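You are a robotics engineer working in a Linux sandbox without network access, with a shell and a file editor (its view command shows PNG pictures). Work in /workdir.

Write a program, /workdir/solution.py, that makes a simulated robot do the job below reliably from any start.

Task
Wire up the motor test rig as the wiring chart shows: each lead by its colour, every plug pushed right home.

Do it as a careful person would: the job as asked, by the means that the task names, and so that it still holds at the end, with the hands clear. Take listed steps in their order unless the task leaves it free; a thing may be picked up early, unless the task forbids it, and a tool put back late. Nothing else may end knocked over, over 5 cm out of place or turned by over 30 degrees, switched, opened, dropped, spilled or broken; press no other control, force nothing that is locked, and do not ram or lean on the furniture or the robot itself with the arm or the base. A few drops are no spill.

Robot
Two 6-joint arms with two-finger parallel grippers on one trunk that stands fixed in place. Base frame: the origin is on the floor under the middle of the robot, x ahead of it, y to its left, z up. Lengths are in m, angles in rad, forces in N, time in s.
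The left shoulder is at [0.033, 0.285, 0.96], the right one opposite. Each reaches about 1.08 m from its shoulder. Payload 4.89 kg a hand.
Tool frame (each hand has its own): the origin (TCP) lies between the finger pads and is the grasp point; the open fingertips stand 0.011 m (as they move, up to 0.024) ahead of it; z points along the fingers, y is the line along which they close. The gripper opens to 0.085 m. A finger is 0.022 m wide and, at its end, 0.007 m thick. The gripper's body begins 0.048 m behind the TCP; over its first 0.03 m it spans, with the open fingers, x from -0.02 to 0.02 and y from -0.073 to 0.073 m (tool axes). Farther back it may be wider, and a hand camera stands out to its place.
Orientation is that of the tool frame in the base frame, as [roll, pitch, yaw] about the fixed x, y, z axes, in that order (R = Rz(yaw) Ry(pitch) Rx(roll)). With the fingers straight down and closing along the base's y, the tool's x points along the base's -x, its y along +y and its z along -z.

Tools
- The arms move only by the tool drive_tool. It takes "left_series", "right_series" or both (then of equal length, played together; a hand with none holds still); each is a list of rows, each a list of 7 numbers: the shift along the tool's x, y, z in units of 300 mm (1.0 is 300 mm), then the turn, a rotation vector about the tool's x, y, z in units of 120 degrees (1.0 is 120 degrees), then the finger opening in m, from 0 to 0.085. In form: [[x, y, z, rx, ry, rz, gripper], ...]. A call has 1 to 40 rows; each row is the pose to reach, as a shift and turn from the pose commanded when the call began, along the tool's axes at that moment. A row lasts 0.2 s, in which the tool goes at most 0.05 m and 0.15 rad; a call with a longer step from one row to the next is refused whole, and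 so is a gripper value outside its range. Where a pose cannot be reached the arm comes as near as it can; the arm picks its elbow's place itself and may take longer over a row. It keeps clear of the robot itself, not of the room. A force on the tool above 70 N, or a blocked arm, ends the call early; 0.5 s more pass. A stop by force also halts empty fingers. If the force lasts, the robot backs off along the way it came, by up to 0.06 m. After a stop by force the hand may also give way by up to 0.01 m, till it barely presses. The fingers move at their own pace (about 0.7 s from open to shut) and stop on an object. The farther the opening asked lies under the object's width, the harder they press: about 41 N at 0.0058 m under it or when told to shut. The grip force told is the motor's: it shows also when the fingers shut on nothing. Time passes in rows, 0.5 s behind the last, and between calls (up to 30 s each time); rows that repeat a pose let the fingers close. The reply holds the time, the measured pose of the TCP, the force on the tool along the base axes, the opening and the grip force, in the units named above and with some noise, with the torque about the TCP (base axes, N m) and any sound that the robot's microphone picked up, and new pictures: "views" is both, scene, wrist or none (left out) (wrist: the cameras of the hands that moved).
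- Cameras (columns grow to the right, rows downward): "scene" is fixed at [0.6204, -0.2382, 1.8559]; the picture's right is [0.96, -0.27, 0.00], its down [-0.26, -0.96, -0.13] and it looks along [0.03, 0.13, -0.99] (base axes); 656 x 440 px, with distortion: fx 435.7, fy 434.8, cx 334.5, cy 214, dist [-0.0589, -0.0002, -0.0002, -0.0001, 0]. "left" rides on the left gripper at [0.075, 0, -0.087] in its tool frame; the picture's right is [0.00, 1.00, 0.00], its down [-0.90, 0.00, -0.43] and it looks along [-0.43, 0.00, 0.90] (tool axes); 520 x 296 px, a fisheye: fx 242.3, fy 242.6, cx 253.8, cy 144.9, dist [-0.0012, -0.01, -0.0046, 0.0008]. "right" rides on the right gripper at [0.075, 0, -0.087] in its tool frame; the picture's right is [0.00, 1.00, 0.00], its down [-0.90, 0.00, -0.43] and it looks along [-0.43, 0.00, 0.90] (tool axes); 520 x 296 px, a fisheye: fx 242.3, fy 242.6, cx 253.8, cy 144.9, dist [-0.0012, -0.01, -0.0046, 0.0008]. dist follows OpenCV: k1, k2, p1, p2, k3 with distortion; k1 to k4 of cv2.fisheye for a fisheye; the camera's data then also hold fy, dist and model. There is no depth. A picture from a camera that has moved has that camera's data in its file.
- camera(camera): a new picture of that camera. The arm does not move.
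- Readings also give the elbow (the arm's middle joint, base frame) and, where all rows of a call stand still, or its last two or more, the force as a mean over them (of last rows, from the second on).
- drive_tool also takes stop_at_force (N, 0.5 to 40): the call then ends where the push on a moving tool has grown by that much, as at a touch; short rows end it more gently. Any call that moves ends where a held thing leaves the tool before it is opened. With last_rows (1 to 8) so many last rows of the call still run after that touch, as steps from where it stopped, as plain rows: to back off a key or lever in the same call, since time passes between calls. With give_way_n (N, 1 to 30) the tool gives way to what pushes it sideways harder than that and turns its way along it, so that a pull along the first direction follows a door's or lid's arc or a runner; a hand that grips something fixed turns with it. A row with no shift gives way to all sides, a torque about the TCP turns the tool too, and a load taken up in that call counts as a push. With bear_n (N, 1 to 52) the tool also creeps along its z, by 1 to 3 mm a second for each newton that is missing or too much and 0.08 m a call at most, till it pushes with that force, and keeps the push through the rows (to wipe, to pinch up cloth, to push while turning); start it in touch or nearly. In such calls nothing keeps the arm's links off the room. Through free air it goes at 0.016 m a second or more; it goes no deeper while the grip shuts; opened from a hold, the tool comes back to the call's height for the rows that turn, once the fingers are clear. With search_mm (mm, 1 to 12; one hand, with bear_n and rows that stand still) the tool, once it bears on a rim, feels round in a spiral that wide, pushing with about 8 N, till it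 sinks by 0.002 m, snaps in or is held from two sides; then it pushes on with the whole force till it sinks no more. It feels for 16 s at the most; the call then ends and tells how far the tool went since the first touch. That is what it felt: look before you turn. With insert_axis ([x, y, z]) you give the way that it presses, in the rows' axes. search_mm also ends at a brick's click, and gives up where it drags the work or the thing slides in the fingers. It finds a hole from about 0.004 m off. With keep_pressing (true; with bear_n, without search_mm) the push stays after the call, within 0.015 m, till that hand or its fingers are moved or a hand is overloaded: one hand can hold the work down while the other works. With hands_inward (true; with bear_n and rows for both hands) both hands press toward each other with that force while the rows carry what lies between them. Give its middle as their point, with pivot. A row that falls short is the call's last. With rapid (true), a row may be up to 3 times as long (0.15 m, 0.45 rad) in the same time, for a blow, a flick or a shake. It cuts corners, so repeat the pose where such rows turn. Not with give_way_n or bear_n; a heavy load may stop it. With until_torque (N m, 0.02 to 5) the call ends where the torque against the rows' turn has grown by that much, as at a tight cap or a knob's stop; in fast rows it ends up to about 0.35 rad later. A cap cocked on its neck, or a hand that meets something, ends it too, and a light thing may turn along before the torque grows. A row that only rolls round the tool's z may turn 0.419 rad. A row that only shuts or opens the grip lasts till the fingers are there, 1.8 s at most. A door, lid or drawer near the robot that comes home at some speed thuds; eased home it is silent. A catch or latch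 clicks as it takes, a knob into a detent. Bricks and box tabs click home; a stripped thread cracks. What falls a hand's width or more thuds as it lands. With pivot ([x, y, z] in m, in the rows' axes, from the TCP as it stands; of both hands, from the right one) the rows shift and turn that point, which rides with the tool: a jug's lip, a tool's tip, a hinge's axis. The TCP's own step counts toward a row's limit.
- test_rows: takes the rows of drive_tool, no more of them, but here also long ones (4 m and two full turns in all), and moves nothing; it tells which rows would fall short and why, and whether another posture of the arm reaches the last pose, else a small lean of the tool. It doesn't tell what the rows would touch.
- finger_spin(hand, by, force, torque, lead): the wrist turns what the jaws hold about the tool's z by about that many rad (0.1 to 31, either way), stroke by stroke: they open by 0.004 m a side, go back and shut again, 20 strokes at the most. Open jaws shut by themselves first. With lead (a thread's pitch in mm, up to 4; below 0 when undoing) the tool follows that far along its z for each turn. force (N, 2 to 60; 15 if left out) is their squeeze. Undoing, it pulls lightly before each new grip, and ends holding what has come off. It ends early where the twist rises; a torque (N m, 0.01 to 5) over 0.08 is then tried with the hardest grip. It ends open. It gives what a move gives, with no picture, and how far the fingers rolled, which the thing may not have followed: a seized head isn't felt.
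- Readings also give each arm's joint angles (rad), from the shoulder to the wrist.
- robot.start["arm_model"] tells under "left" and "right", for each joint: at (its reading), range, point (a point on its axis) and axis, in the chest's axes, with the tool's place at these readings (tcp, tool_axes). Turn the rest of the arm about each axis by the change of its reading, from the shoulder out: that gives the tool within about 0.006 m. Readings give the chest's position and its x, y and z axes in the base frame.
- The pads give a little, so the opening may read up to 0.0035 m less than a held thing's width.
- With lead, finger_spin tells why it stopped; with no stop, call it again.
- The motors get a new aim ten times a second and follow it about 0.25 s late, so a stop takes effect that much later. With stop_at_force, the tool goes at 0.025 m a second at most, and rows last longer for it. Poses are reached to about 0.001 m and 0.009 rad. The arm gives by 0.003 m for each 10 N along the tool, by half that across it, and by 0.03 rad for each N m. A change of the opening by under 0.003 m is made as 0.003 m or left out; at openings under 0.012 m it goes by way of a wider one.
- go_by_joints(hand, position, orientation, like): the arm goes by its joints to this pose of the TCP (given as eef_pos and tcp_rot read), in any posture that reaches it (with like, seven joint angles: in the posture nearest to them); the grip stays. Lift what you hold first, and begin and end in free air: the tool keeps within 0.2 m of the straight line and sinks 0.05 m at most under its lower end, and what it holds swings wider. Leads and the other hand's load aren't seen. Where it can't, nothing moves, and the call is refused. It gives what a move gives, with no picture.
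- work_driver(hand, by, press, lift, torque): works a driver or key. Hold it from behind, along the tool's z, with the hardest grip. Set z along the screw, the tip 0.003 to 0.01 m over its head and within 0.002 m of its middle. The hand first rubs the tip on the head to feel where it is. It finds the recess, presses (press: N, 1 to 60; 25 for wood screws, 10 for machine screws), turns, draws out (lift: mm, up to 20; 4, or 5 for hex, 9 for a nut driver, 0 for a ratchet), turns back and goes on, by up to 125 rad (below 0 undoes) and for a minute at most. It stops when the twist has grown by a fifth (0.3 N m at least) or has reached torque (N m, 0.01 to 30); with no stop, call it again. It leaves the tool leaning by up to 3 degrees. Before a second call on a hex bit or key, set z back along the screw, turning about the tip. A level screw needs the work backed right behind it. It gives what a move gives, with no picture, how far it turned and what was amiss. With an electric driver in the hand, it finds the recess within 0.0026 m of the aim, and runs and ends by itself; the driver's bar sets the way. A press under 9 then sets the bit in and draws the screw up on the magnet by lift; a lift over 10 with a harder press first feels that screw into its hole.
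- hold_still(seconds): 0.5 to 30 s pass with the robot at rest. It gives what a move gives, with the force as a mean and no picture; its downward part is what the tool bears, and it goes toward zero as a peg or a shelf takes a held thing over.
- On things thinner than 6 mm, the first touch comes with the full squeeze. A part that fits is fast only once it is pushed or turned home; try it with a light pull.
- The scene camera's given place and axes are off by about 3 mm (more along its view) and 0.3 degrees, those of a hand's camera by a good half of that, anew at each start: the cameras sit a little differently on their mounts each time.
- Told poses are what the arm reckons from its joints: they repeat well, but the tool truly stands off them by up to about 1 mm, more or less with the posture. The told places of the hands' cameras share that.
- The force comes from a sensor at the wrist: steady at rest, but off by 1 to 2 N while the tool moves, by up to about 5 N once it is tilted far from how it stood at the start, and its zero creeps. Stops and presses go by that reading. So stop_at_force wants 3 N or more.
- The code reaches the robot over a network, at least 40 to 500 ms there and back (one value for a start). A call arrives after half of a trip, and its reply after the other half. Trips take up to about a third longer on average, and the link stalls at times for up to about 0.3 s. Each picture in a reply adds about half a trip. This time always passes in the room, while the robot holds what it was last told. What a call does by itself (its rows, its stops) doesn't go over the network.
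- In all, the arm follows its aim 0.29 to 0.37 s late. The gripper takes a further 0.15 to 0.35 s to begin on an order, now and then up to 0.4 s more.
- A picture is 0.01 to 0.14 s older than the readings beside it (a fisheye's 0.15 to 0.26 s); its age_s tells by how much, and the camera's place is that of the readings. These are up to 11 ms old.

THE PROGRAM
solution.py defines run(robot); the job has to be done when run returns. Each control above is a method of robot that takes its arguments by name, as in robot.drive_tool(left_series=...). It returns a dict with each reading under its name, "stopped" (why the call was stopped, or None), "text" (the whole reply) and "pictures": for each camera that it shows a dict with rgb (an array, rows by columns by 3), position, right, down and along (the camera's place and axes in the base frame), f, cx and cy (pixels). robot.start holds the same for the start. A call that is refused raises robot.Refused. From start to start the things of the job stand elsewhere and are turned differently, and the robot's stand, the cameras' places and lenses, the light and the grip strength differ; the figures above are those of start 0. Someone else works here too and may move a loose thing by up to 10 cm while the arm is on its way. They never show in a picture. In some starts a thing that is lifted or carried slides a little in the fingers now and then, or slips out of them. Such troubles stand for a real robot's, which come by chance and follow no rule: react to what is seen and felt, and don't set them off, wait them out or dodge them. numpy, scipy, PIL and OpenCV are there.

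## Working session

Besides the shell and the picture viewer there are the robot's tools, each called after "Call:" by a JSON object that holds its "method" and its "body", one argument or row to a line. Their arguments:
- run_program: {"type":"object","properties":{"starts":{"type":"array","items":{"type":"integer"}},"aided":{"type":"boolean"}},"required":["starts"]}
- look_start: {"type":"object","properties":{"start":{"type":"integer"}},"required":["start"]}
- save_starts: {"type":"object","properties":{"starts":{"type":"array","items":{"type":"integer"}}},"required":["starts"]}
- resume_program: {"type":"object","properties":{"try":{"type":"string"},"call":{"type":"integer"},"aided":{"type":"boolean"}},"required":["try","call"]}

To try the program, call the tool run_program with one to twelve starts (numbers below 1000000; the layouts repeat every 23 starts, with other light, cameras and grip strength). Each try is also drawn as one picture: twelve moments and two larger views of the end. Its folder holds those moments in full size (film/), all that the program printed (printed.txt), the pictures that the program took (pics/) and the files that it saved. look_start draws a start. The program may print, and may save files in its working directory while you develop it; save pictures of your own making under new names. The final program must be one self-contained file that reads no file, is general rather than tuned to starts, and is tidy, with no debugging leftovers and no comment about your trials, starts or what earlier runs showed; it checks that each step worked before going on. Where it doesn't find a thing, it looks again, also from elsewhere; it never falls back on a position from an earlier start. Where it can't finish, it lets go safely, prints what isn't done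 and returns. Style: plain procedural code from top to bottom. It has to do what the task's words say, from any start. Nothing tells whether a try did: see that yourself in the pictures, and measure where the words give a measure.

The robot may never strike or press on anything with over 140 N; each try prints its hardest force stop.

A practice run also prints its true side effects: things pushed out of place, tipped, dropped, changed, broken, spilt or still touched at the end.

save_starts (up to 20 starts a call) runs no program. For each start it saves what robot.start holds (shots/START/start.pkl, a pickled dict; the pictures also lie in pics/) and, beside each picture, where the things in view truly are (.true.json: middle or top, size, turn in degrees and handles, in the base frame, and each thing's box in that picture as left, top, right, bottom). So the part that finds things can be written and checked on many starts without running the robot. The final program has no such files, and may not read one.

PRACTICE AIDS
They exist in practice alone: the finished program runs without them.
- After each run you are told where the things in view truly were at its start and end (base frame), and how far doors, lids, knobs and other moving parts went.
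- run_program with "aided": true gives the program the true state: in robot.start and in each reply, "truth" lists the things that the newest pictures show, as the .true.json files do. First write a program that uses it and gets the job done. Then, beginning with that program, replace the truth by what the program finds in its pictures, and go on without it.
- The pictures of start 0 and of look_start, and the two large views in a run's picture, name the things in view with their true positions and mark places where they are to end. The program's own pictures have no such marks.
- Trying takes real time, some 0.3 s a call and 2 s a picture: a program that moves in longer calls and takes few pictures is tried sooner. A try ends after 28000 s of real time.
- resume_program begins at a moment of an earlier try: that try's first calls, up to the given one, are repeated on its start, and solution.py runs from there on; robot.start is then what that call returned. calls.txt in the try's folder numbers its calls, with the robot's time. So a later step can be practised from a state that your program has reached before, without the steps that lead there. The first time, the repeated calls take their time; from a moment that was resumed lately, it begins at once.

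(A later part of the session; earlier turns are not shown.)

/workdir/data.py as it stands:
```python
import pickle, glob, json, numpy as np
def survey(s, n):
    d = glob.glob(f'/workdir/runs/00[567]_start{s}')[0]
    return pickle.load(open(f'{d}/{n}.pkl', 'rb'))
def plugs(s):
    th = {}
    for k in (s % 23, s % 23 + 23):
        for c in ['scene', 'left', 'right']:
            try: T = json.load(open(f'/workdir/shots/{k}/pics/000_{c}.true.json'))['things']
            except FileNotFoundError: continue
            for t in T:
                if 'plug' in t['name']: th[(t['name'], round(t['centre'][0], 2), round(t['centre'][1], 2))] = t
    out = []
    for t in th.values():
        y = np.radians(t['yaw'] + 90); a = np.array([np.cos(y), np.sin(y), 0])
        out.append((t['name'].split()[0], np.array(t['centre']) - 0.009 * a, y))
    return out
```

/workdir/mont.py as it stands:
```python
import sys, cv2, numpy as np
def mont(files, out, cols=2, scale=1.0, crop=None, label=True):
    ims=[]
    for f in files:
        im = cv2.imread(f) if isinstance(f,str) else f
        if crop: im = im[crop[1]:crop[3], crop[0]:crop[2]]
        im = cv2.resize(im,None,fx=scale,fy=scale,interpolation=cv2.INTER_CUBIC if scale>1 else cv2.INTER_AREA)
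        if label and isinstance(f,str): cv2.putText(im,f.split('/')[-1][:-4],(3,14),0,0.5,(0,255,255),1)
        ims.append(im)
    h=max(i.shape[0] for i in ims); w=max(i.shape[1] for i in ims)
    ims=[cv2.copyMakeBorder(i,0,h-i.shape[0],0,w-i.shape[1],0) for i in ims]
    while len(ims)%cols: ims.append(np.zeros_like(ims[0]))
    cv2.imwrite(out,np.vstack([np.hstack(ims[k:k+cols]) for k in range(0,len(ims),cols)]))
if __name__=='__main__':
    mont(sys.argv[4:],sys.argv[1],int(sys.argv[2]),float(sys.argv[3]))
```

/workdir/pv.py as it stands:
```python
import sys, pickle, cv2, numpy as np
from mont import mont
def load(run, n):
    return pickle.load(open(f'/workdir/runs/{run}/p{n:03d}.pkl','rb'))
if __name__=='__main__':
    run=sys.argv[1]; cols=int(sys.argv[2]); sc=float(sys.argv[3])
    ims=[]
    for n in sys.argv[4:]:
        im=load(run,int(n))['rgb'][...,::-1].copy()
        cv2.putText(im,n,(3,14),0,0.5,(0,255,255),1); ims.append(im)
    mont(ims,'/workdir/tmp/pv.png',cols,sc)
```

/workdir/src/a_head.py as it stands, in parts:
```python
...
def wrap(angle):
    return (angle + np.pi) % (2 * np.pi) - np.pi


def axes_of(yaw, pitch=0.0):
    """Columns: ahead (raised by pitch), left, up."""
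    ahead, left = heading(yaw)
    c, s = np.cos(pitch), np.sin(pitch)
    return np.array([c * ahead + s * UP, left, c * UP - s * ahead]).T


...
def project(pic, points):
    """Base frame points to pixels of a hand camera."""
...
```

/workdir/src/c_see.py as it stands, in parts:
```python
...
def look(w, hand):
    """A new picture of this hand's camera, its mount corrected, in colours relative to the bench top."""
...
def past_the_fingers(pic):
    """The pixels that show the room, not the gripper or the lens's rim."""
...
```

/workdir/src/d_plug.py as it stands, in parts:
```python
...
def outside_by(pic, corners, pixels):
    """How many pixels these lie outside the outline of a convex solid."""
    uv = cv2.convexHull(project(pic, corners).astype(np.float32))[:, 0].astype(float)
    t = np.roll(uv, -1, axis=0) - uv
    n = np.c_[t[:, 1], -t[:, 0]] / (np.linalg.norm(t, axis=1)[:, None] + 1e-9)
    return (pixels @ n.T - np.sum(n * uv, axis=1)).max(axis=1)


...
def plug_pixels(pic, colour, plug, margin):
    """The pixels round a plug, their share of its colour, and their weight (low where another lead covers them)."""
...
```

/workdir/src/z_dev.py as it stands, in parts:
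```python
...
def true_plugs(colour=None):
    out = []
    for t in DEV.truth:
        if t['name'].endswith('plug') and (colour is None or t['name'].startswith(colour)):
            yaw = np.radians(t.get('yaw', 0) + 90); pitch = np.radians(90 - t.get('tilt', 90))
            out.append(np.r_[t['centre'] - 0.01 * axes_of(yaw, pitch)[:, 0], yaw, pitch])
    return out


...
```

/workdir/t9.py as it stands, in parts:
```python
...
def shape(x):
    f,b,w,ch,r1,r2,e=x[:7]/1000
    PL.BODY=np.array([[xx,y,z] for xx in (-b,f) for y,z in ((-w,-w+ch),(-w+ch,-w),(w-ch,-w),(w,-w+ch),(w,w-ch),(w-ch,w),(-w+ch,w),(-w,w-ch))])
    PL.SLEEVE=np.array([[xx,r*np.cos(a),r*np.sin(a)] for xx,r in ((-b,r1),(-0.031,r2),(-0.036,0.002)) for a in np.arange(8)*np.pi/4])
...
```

View /workdir/tmp/pv.png

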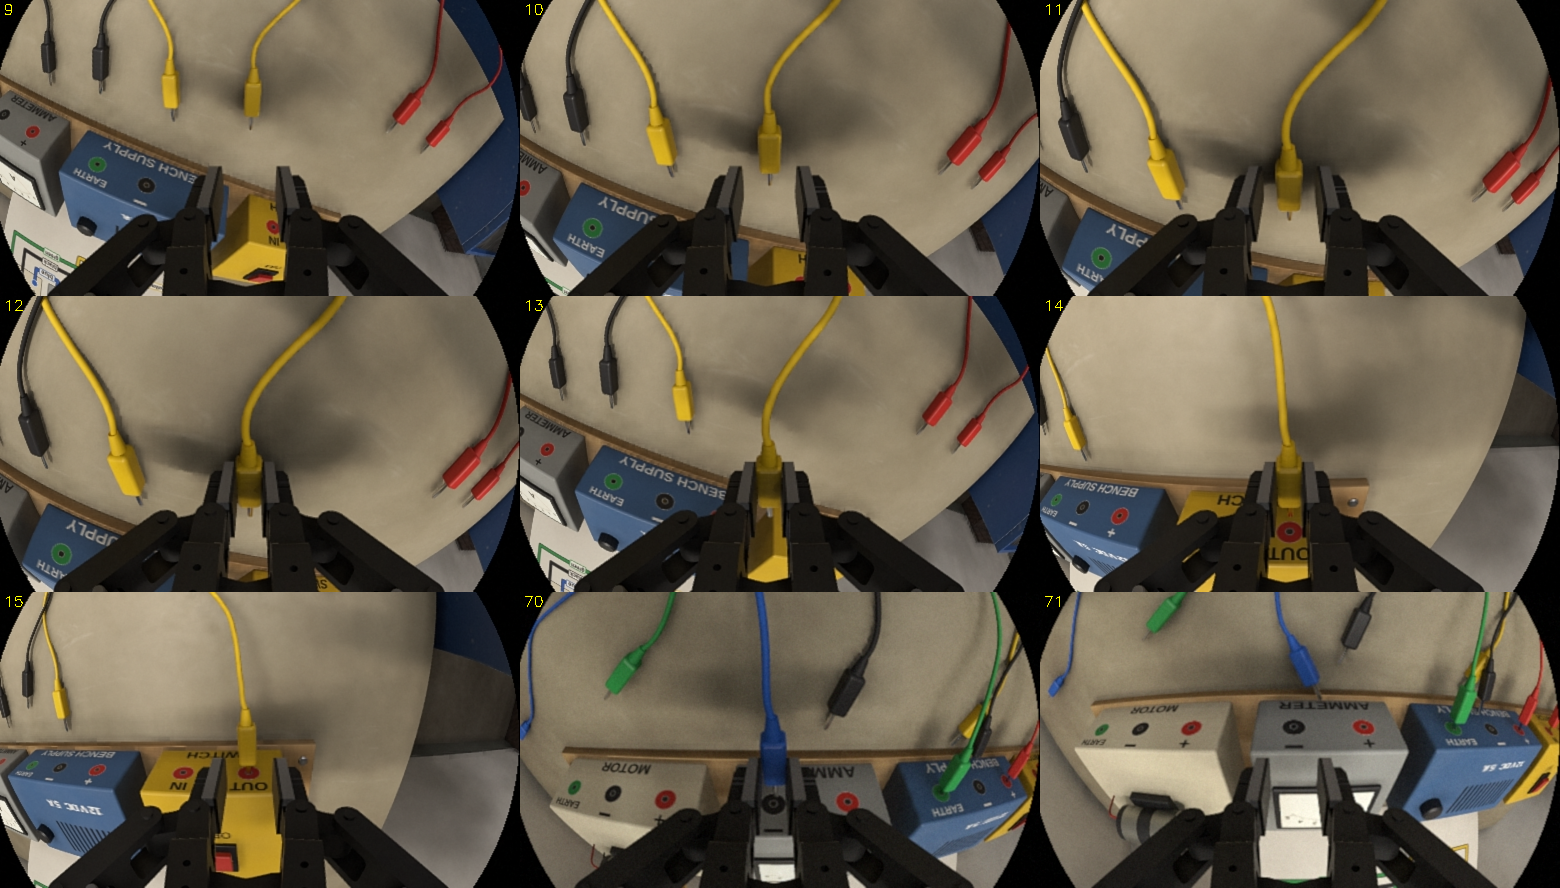

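```bash
cd /workdir && cat > off.py <<'EOF'
"""offline helpers: load saved pictures into the form look() gives"""
import pickle, importlib.util, numpy as np, cv2, glob, types
def code():
    src=''.join(open(f).read() for f in sorted(glob.glob('/workdir/src/[a-y]_*.py')))
    m=types.ModuleType('S'); exec(compile(src,'S','exec'),m.__dict__); return m
S=code()
def load(run,n):
    pic=pickle.load(open(f'/workdir/runs/{run}/p{n:03d}.pkl','rb'))
    return prep(pic)
def prep(pic):
    rgb=pic['rgb'].astype(np.float32)+4
    rows,columns=rgb.shape[:2]
    pic['log']=np.log(rgb/np.median(rgb[:int(0.57*rows),columns//6:-columns//6].reshape(-1,3),axis=0))
    pic['clear']=S.past_the_fingers(pic)
    return pic
def truths(pic,colour=None):
    out=[]
    for t in pic['truth']:
        if t['name'].endswith('plug') and (colour is None or t['name'].startswith(colour)):
            yaw=np.radians(t.get('yaw',0)+90)
            out.append((t['name'].split()[0],np.r_[np.array(t['centre'])-0.01*S.axes_of(yaw)[:,0],S.wrap(yaw),0],t))
    return out
def zoom(pic,p,r=45,k=6):
    u,v=S.project(pic,p).round().astype(int)
    im=cv2.copyMakeBorder(pic['rgb'][...,::-1].copy(),200,200,200,200,0)[v-r+200:v+r+200,u-r+200:u+r+200]
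    return cv2.resize(im,None,fx=k,fy=k,interpolation=cv2.INTER_CUBIC),(lambda uv:((uv-[u-r,v-r]+0.5)*k).round().astype(np.int32))
def draw(im,f,pic,plug,col=(255,0,255)):
    A=S.axes_of(*plug[3:])
    for part in (S.BODY,S.SLEEVE):
        cv2.polylines(im,[cv2.convexHull(f(S.project(pic,plug[:3]+part@A.T)))],True,col,1)
    cv2.polylines(im,[f(S.project(pic,plug[:3]+np.outer([.016,.036],A[:,0])))],False,col,1)
EOF
cat > t11.py <<'EOF'
from off import *
from mont import mont
ims=[]
for n,c in ((10,'yellow'),(11,'yellow'),(12,'yellow'),(20,'red'),(37,'black'),(38,'black'),(39,'black'),(47,'green')):
    pic=load('008_start5',n)
    t=min(truths(pic,c),key=lambda t:np.linalg.norm(t[1][:3]-pic['tool'][0]))
    if n==10: print(t[2])
    im,f=zoom(pic,t[1][:3],48,4)
    ims.append(im.copy()); draw(im,f,pic,t[1]); ims.append(im)
mont(ims,'tmp/a.png',4)
EOF
python3 t11.py; grep -v '^$' runs/004_start23/printed.txt | cut -c1-150 | tail -50
```

```text
{'name': 'yellow plug', 'centre': [0.759, 0.108, 0.747], 'size': [0.014, 0.014, 0.052], 'yaw': -65.0, 'tilt': 90, 'foot_top_z': [0.74, 0.754]}
above 3.2 [0.7544, 0.0041, 0.8171] [-3.141, 0.349, -2.636] F [1.0, 0.3, -0.1] [1.66, 0.04, -0.32] w 0.0352 0.0 None
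down 6.0 [0.7553, 0.0051, 0.7672] [-3.141, 0.349, -2.636] F [1.4, 0.1, -0.4] [1.39, 0.29, -0.56] w 0.0352 0.0 None
shut 8.1 [0.7553, 0.0051, 0.7674] [-3.141, 0.349, -2.636] F [1.3, 0.3, 0.2] [1.28, 0.35, -0.09] w 0.0139 35.9 None
pin tip in tool [-3.34706149e-02 -4.86664810e-18  3.38780706e-02]
lift 10.8 [0.7548, 0.0041, 0.8174] [-3.141, 0.349, -2.636] F [0.6, 0.8, -1.0] [0.62, 0.89, -0.96] w 0.0139 35.9 None
    yellow plug [0.769, 0.013, 0.797] -61.0 90
    yellow plug [0.806, -0.049, 0.747] -60.0 90
front 14.3 [0.7942, 0.1487, 0.8125] [3.138, 0.352, -3.136] F [0.5, 0.5, 0.0] [0.56, 0.6, -0.22] w 0.0139 35.5 None
near 16.9 [0.8159, 0.1485, 0.8107] [3.138, 0.352, 3.138] F [0.4, 1.3, -0.3] [0.58, 1.13, -0.22] w 0.0139 36.1 None
d=-0.001 [-0.001  -0.0003  0.0005] 19.1 [0.8183, 0.1482, 0.8119] [-3.141, 0.344, 3.14] F [0.3, 0.9, -0.6] [0.38, 0.8, -0.61] w 0.0139 35.7 None
d=0.001 [0.0005 0.0009 0.0005] 20.8 [0.8198, 0.1494, 0.8119] [-3.135, 0.356, 3.141] F [0.4, 0.7, 0.1] [0.58, 0.75, 0.14] w 0.0139 35.5 None
d=0.003 [ 0.0037 -0.0011  0.0006] 22.6 [0.823, 0.1474, 0.812] [3.138, 0.356, -3.138] F [-0.6, 0.3, 2.9] [-1.04, 0.31, 2.48] w 0.0139 35.7 None
d=0.005 [ 0.004  -0.0003  0.0008] 24.3 [0.8233, 0.1482, 0.8122] [-3.14, 0.351, 3.136] F [-4.3, -0.8, 4.3] [-4.07, -0.63, 4.43] w 0.0139 35.7 None
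d=0.007 [ 0.0059 -0.0005  0.001 ] 26.1 [0.8252, 0.148, 0.8124] [3.142, 0.344, 3.138] F [-7.0, -1.5, 6.8] [-6.77, -1.35, 6.79] w 0.0139 35.5 None
d=0.009 [ 0.0102 -0.0007  0.0003] 27.8 [0.8295, 0.1478, 0.8117] [-3.138, 0.353, -3.14] F [-3.8, -1.9, 7.1] [-3.75, -1.94, 7.15] w 0.0139 35.8 None
d=0.011 [ 0.0102 -0.0006  0.0002] 29.6 [0.8295, 0.1479, 0.8116] [-3.136, 0.353, -3.142] F [-4.9, -3.3, 8.1] [-4.63, -3.33, 8.06] w 0.0139 35.6 None
d=0.013 [ 0.0124 -0.0006  0.0006] 31.3 [0.8317, 0.1479, 0.812] [3.138, 0.344, 3.138] F [-8.5, -5.2, 8.3] [-8.12, -5.36, 8.36] w 0.0139 35.7 None
d=0.015 [ 0.0135 -0.0006  0.0005] 33.0 [0.8328, 0.1479, 0.8119] [-3.138, 0.346, -3.138] F [-13.1, -6.5, 8.7] [-12.83, -6.3, 8.87] w 0.0139 35.6 None
d=0.017 [ 0.0163 -0.0007  0.0003] 34.8 [0.8356, 0.1478, 0.8117] [3.138, 0.346, 3.138] F [-18.0, -6.5, 11.2] [-17.85, -7.04, 10.85] w 0.0139 35.7 None
d=0.019 [ 0.0182 -0.0005 -0.0001] 36.5 [0.8375, 0.148, 0.8113] [3.142, 0.347, -3.14] F [-18.9, -7.4, 10.7] [-18.53, -7.41, 10.71] w 0.0139 35.9 None
d=0.021 [ 0.0183 -0.0004  0.0001] 38.3 [0.8376, 0.1481, 0.8115] [-3.14, 0.342, 3.139] F [-27.7, -7.1, 10.6] [-27.45, -7.24, 10.83] w 0.0139 35.8 None
d=0.023 [ 0.0185 -0.0005  0.0002] 40.0 [0.8378, 0.148, 0.8116] [3.142, 0.338, -3.141] F [-39.8, -7.0, 12.6] [-39.46, -7.14, 12.49] w 0.0139 36.0 None
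open 42.5 [0.8439, 0.1511, 0.81] [3.133, 0.36, -3.14] F [0.7, 0.4, -1.2] [-14.21, 1.71, 17.35] w 0.0281 2.0 stopped in row 3 (left hand): the force on
away 45.2 [0.8383, 0.1474, 0.8721] [3.138, 0.349, -3.138] F [0.8, 0.6, -0.2] [0.77, 0.63, 0.0] w 0.0304 0.0 None
    yellow plug [0.854, 0.148, 0.792] -90.0 91
    yellow plug [0.81, -0.056, 0.747] -123.0 90
```

View /workdir/tmp/a.png

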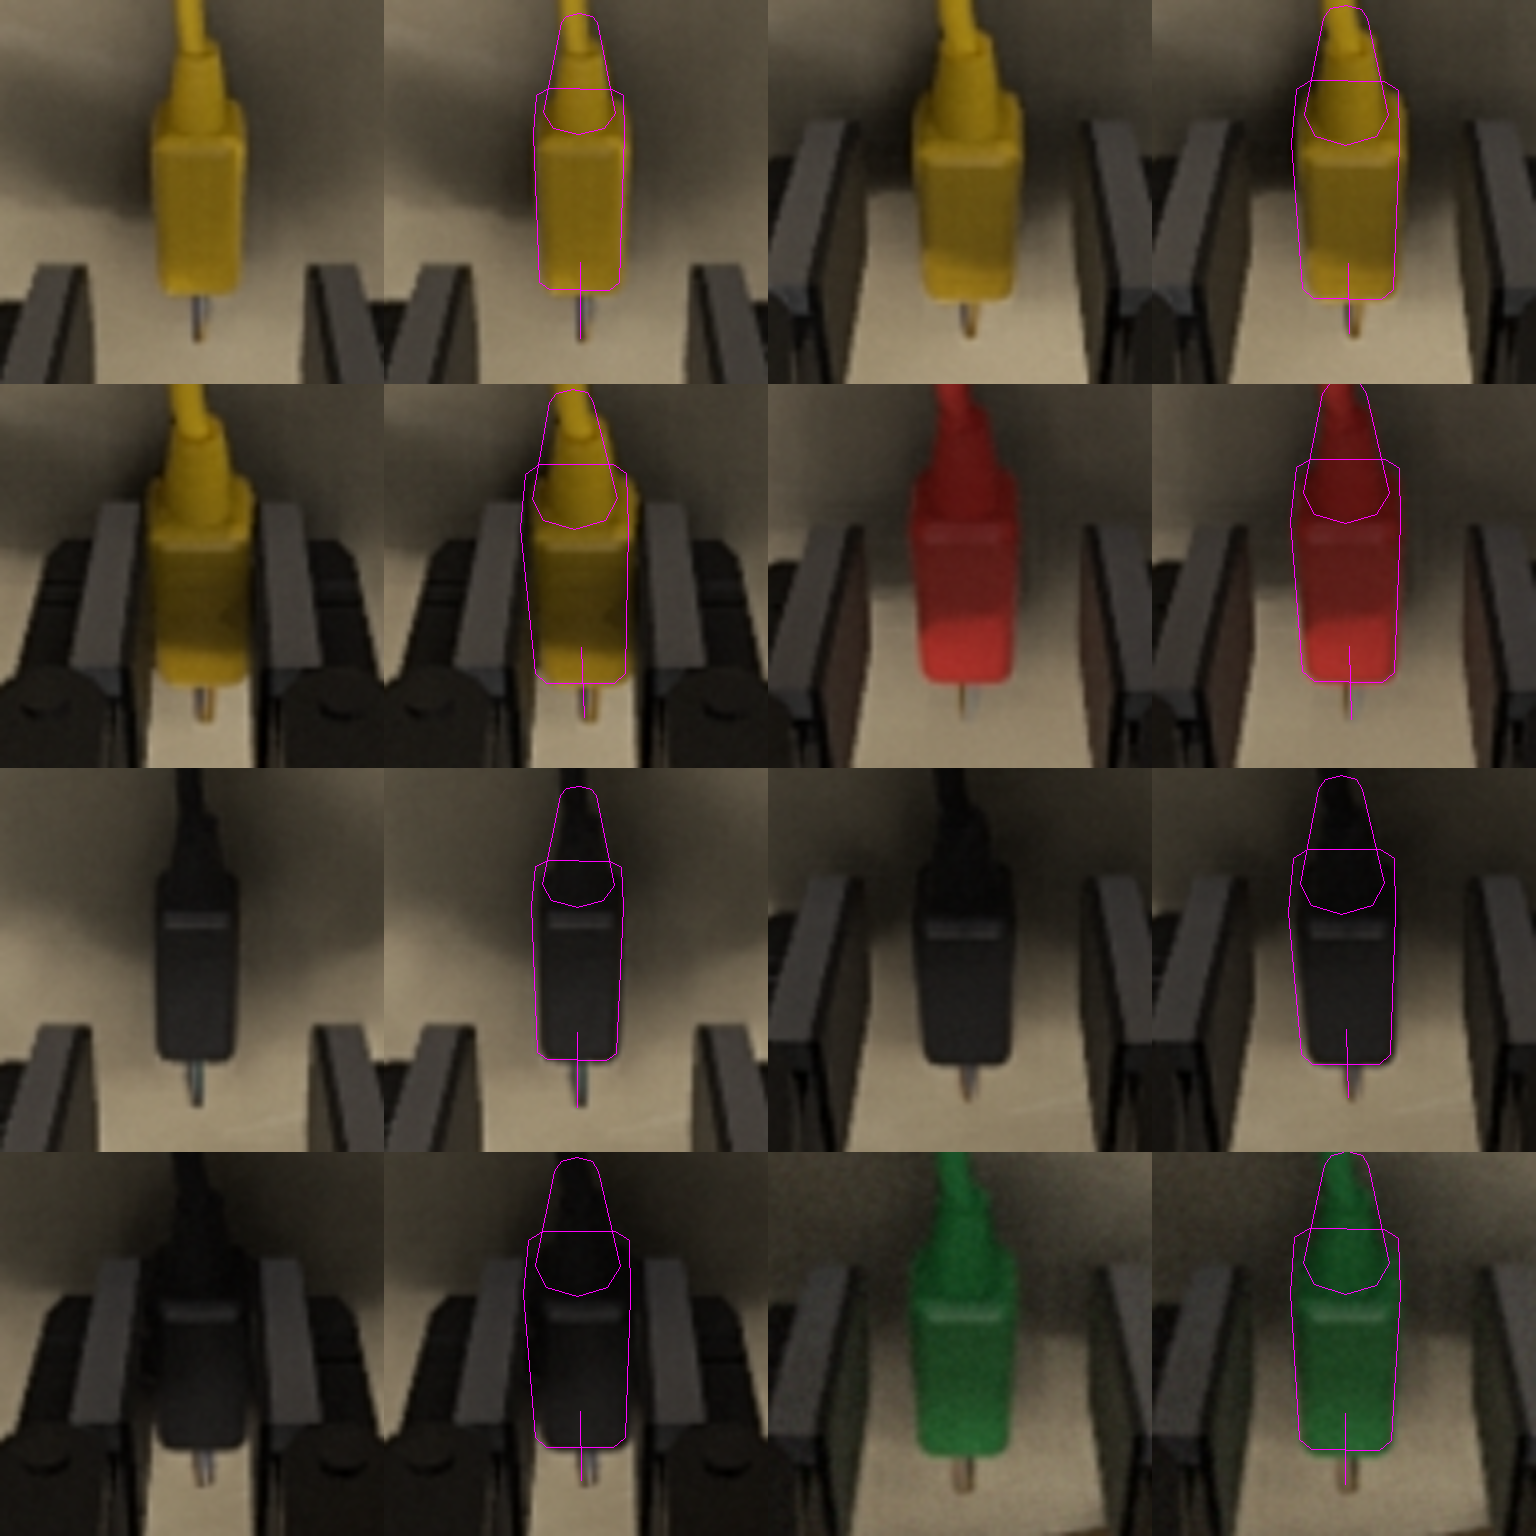

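```bash
cd /workdir && cat > t12.py <<'EOF'
from off import *
from scipy.optimize import least_squares
import itertools,time
S_=S
def body(L,W,r):
    pts=[]
    for sx,sy,sz in itertools.product((-1,1),repeat=3):
        for k in range(3):
            v=np.array([L,W,W])-r; v[k]+=r
            pts.append(v*[sx,sy,sz])
    return np.array(pts)/1000
def cone(x1,r1,x2,r2): return np.array([[x,r*np.cos(a),r*np.sin(a)] for x,r in ((x1,r1),(x2,r2)) for a in np.arange(8)*np.pi/4])/1000
cases=[]
for n,c in ((10,'yellow'),(19,'red'),(28,'red'),(46,'green'),(66,'blue'),(75,'blue')):
    pics=[load('008_start5',k) for k in ((n-1,n,n+1) if n!=66 else (n-1,n))]
    t=min(truths(pics[1],c),key=lambda t:np.linalg.norm(t[1][:3]-pics[1]['tool'][0]))[1]
    views=[]
    for pic in pics:
        px,sh,wt=S.plug_pixels(pic,c,t,0.004)
        A=S.axes_of(*t[3:])
        skip=np.minimum(S.outside_by(pic,t[:3]+cone(-30,5,-45,9)@A.T,px),S.outside_by(pic,t[:3]+cone(21,3,38,3)@A.T,px))<0
        skip&=S.outside_by(pic,t[:3]+body(16,7,1)@A.T,px)>1.5
        skip&=S.outside_by(pic,t[:3]+cone(-16,5,-26,3.5)@A.T,px)>0
        views.append((pic,px[~skip],sh[~skip],wt[~skip]))
    cases.append((t,views))
def res(x):
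    B=body(*x[:3]); C=cone(-16,x[3],x[4],x[5]); out=[]
    for i,(t,views) in enumerate(cases):
        d=x[7+4*i:11+4*i]
        p=t+np.r_[d[:3]/1000,d[3]*0.03,0]; A=S.axes_of(*p[3:])
        for pic,px,sh,wt in views:
            off=np.minimum(S.outside_by(pic,p[:3]+B@A.T,px),S.outside_by(pic,p[:3]+C@A.T,px))-x[6]
            out.append((0.5-0.5*np.tanh(off/1.3)-sh)*wt)
        out.append(d*[.5,.5,2,.5])
    return np.concatenate(out)
x0=np.r_[16,7,1.3,5,-28,3.5,0,np.zeros(4*len(cases))]
def jac(x):
    r=res(x); return np.array([(res(x+0.03*e)-r)/0.03 for e in np.eye(len(x))]).T
f=least_squares(lambda d:res(x0+d),0*x0,lambda d:jac(x0+d),max_nfev=15)
x=x0+f.x
print(x[:7].round(2)); print(x[7:].reshape(-1,4).round(2)); print(np.sqrt(np.mean(f.fun**2)))
EOF
time python3 t12.py
```

```text
[ 18.04   7.1    2.69   5.6  -30.33   3.08  -0.1 ]
[[ 0.26  0.85  0.18  0.19]
 [ 0.96  0.5  -0.21  0.02]
 [ 0.41  1.04  0.14  0.11]
 [ 1.98 -0.4  -0.13  0.15]
 [ 1.03 -0.09 -0.01  0.07]
 [ 1.44 -0.52 -0.21 -0.23]]
0.06520292896077366
real	0m3.667s
user	0m5.723s
sys	0m0.241s
```

```bash
cd /workdir && python3 pv.py 008_start5 3 1.0 52 53 55 56 90 91 93 94 95 102 103 104
```

```text
(no output)
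```

View /workdir/tmp/pv.png

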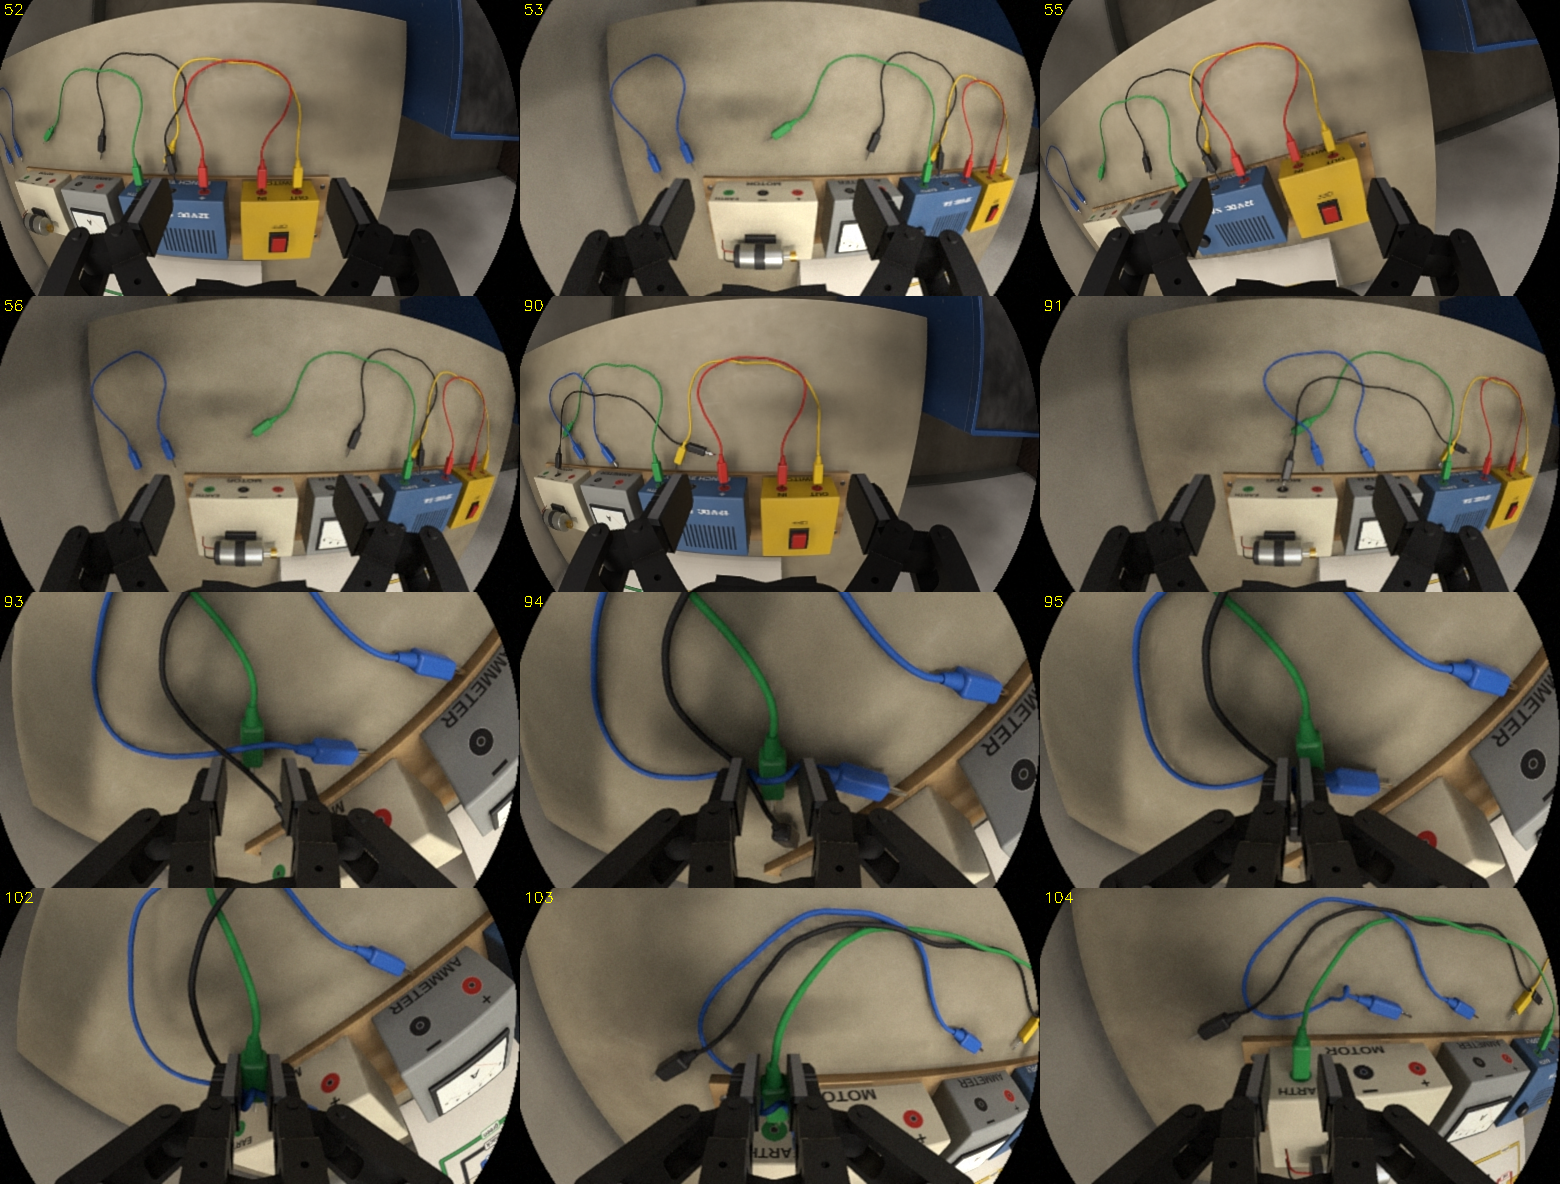

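```bash
cd /workdir && cat > t12.py <<'EOF'
from off import *
from scipy.optimize import least_squares
import itertools,time
def body(Lf,Lb,W):
    return np.array([[x,y,z] for x in (Lf,-Lb) for y in (-W,W) for z in (-W,W)])/1000
def cone(x1,r1,x2,r2): return np.array([[x,r*np.cos(a),r*np.sin(a)] for x,r in ((x1,r1),(x2,r2)) for a in np.arange(8)*np.pi/4])/1000
def rounded(pic,corners,px,r):
    uv=cv2.convexHull(S.project(pic,corners).astype(np.float32))[:,0].astype(float)
    t=np.roll(uv,-1,axis=0)-uv
    d=px[:,None]-uv
    k=np.clip((d*t).sum(2)/((t*t).sum(1)+1e-9),0,1)
    dist=np.linalg.norm(d-k[...,None]*t,axis=2).min(1)
    ins=S.outside_by(pic,corners,px)
    return np.where(ins<0,ins,dist)-r/1000*pic['f']/np.linalg.norm(corners.mean(0)-pic['position'])
cases=[]
for n,c in ((10,'yellow'),(19,'red'),(28,'red'),(46,'green'),(66,'blue'),(75,'blue')):
    pics=[load('008_start5',k) for k in ((n-1,n,n+1) if n!=66 else (n-1,n))]
    pics+=[p for p in [load('008_start5',k) for k in (n-3,n-2)] if p['hand']==pics[0]['hand']]
    t=min(truths(pics[1],c),key=lambda t:np.linalg.norm(t[1][:3]-pics[1]['tool'][0]))[1]
    views=[]
    for pic in pics:
        px,sh,wt=S.plug_pixels(pic,c,t,0.004)
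        A=S.axes_of(*t[3:])
        skip=np.minimum(S.outside_by(pic,t[:3]+cone(-30,5,-45,9)@A.T,px),S.outside_by(pic,t[:3]+cone(21,3,38,3)@A.T,px))<0
        skip&=S.outside_by(pic,t[:3]+body(16,16,7)@A.T,px)>1.5
        skip&=S.outside_by(pic,t[:3]+cone(-16,5,-26,3.5)@A.T,px)>0
        views.append((pic,px[~skip],sh[~skip],wt[~skip]))
    cases.append((t,views))
for mode in ('round','sharp'):
  def res(x):
    r=x[6] if mode=='round' else 0
    B=body(*(x[:3]-r)); C=cone(-16,x[3],x[4],x[5]); out=[]
    for i,(t,views) in enumerate(cases):
        d=x[7+4*i:11+4*i]
        p=t+np.r_[d[:3]/1000,d[3]*0.03,0]; A=S.axes_of(*p[3:])
        for pic,px,sh,wt in views:
            off=np.minimum(rounded(pic,p[:3]+B@A.T,px,r),S.outside_by(pic,p[:3]+C@A.T,px))
            out.append((0.5-0.5*np.tanh(off/1.3)-sh)*wt)
        out.append(d*[.5,.5,2,.5])
    return np.concatenate(out)
  x0=np.r_[16,16,7,5,-28,3.5,1.5,np.zeros(4*len(cases))]
  def jac(x):
    r=res(x); return np.array([(res(x+0.03*e)-r)/0.03 for e in np.eye(len(x))]).T
  f=least_squares(lambda d:res(x0+d),0*x0,lambda d:jac(x0+d),max_nfev=15)
  x=x0+f.x
  print(mode,x[:7].round(2)); print(x[7:].reshape(-1,4).round(2)); print(np.sqrt(np.mean(f.fun**2)))
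EOF
time python3 t12.py
```

```text
round [ 17.95  17.21   7.18   5.44 -29.88   2.98   3.73]
[[-0.18  0.63  0.04  0.17]
 [ 0.08  0.46 -0.05  0.03]
 [-0.16  0.87  0.07  0.13]
 [ 1.49 -0.27 -0.31  0.17]
 [ 0.25 -0.41  0.34 -0.01]
 [ 1.22 -0.27 -0.57 -0.3 ]]
0.07682471605174304
sharp [ 14.97  15.49   6.84   5.86 -31.16   2.88  77.02]
[[ 0.96  1.22 -0.06  0.23]
 [ 1.49  0.6  -0.25  0.1 ]
 [ 1.12  1.31 -0.08  0.18]
 [ 2.65 -0.63 -0.37  0.16]
 [ 1.24  0.06  0.39  0.19]
 [ 1.81 -1.31 -0.56 -0.13]]
0.08444052556073907
real	0m19.377s
user	0m24.161s
sys	0m0.214s
```

```bash
cd /workdir && sed -i 's/-0.01\*S.axes_of/-0.009*S.axes_of/' off.py && sed -i 's/- 0.01 \* axes_of/- 0.009 * axes_of/' src/z_dev.py && python3 - <<'EOF'
s=open('t12.py').read()
s=s.replace("for mode in ('round','sharp'):","for mode in ('round',):").replace("B=body(*(x[:3]-r)); C=cone(-16,x[3],x[4],x[5])","B=rbody(*x[:3],r); C=cone(-17,x[3],x[4],x[5])").replace("rounded(pic,p[:3]+B@A.T,px,r)","S.outside_by(pic,p[:3]+B@A.T,px)")
s=s.replace("cases=[]","""D=np.array([d for d in itertools.product((-1,0,1),repeat=3) if any(d)],float); D/=np.linalg.norm(D,axis=1)[:,None]
def rbody(a,b,w,r): return (body(a-r,b-r,w-r)[:,None]+D*r/1000).reshape(-1,3)
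cases=[]""").replace("x0=np.r_[16,16,7,5,-28,3.5,1.5","x0=np.r_[17,17,7,5,-29,3.5,2.5").replace("cone(-30,5,-45,9)","cone(-31,5,-45,9)").replace("cone(21,3,38,3)","cone(21,3,37,3)")
open('t12.py','w').write(s)
EOF
time python3 t12.py
```

```text
round [ 17.24  18.25   7.12   5.44 -30.86   2.99   3.51]
[[-0.25  0.6   0.17  0.18]
 [ 0.06  0.46  0.05  0.03]
 [-0.18  0.86  0.19  0.1 ]
 [ 1.48 -0.26 -0.21  0.17]
 [ 0.14 -0.39  0.4   0.03]
 [ 1.23 -0.23 -0.43 -0.28]]
0.07006877241347392
real	0m3.666s
user	0m5.162s
sys	0m0.212s
```

```bash
cd /workdir && python3 - <<'EOF'
from data import *
d=survey(5,'top'); print(type(d), d.keys() if isinstance(d,dict) else len(d))
for n in ('top','chart','over','close1'):
    d=survey(5,n)
    print(n, list(d['pictures'].keys()), [np.round(d[h+'_eef_pos'],2).tolist()+np.round(d[h+'_tcp_rot'],2).tolist()+[d[h+'_gripper_width']] for h in ('left','right')])
print(d['pictures']['left'].keys())
import pickle; r=pickle.load(open('rigs.pkl','rb')); print(type(r), list(r.items())[:2] if isinstance(r,dict) else r[:2])
EOF
cat t10.py | head -60
```

```text
<class 'dict'> dict_keys(['stopped', 'text', 'clock', 'left_eef_pos', 'left_tcp_rot', 'left_contact_force', 'left_mean force', 'left_ft_torque', 'left_gripper_width', 'left_grasp_force', 'left_joint angles', 'left_elbow', 'right_eef_pos', 'right_tcp_rot', 'right_contact_force', 'right_mean force', 'right_ft_torque', 'right_gripper_width', 'right_grasp_force', 'right_joint angles', 'right_elbow', "left joints allow a turn about the tool's z of", "right joints allow a turn about the tool's z of", 'chest position', 'chest axes', 'pictures'])
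top ['right', 'left'] [[0.7, 0.15, 1.02, -3.14, -0.1, -3.14, 0.0853], [0.7, -0.3, 1.02, 3.14, -0.1, 3.14, 0.0853]]
chart ['right', 'left'] [[0.8, 0.1, 1.0, 3.14, 0.95, 3.14, 0.0853], [0.8, -0.25, 1.0, -3.14, 0.95, 3.14, 0.0853]]
over ['right', 'left'] [[0.68, 0.12, 0.95, -3.14, 0.6, -3.14, 0.0853], [0.68, -0.27, 0.95, -3.14, 0.6, -3.14, 0.0853]]
close1 ['right', 'left'] [[0.79, -0.0, 0.87, 3.14, 0.55, 3.14, 0.0853], [0.79, -0.38, 0.87, 3.14, 0.55, 3.14, 0.0853]]
dict_keys(['position', 'right', 'down', 'along', 'f', 'cx', 'cy', 'fy', 'dist', 'model', 'age_s', 'rgb'])
<class 'dict'> [(1, array([ 8.61522042e-01,  2.45783928e-01,  7.92441492e-01, -2.58181391e-04])), (2, array([8.59856666e-01, 2.46523841e-01, 7.92161627e-01, 6.55661120e-05]))]
import pickle, numpy as np
from scipy.spatial.transform import Rotation as Rot
from base import tool_rot
st=pickle.load(open('shots/0/start.pkl','rb'))
def turn(axis, a):
    K = np.array([[0, -axis[2], axis[1]], [axis[2], 0, -axis[0]], [-axis[1], axis[0], 0]])
    return np.eye(3) + np.sin(a) * K + (1 - np.cos(a)) * K @ K
def fk(m, q):
    R, t = np.eye(3), np.array(st['chest position'])
    pts, axs = [], []
    for p, a, d in zip(np.array(m['point']), np.array(m['axis']), q - np.array(m['at'])):
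        pts.append(R @ p + t); axs.append(R @ a)
        T = turn(a, d); t = t + R @ (p - T @ p); R = R @ T
    tcp = R @ m['tcp'] + t
    return tcp, R @ np.array(m['tool_axes']).T, np.r_[np.cross(axs, tcp - np.array(pts)).T, np.array(axs).T]
def ik(h, p, R):
    m = st['arm_model'][h]; q = np.array(m['at']); lo, hi = np.array(m['range']).T
    for i in range(60):
        p0, R0, J = fk(m, q)
        e = np.r_[p - p0, Rot.from_matrix(R @ R0.T).as_rotvec()]
        if np.abs(e).max() < 5e-4: return q
        dq = J.T @ np.linalg.solve(J @ J.T + 1e-4 * np.eye(6), e)
        q = np.clip(q + dq * min(1, 0.3 / np.abs(dq).max()), lo, hi)
    return None
np.set_printoptions(precision=2,suppress=True,linewidth=200)
for tilt in (0,0.1,0.2,0.35,0.5):
    print(tilt,[ (y,None if (q:=ik('left',np.array([0.842-0.024*np.sin(tilt),y,0.815]),tool_rot(0,tilt))) is None else round(float(q[3]),2)) for y in (0.25,0.1,0.05,0,-0.05,-0.1,-0.15,-0.2,-0.25)])
for tilt in (0.2,0.35):
  for y in (0.0,-0.1,-0.2):
    print(tilt,y,[ (yaw,None if (q:=ik('left',np.array([0.77,y,0.768]),tool_rot(np.radians(yaw),tilt))) is None else round(float(q[3]),2)) for yaw in (-170,-135,-90,-45,0,45,90,135,170)])
```

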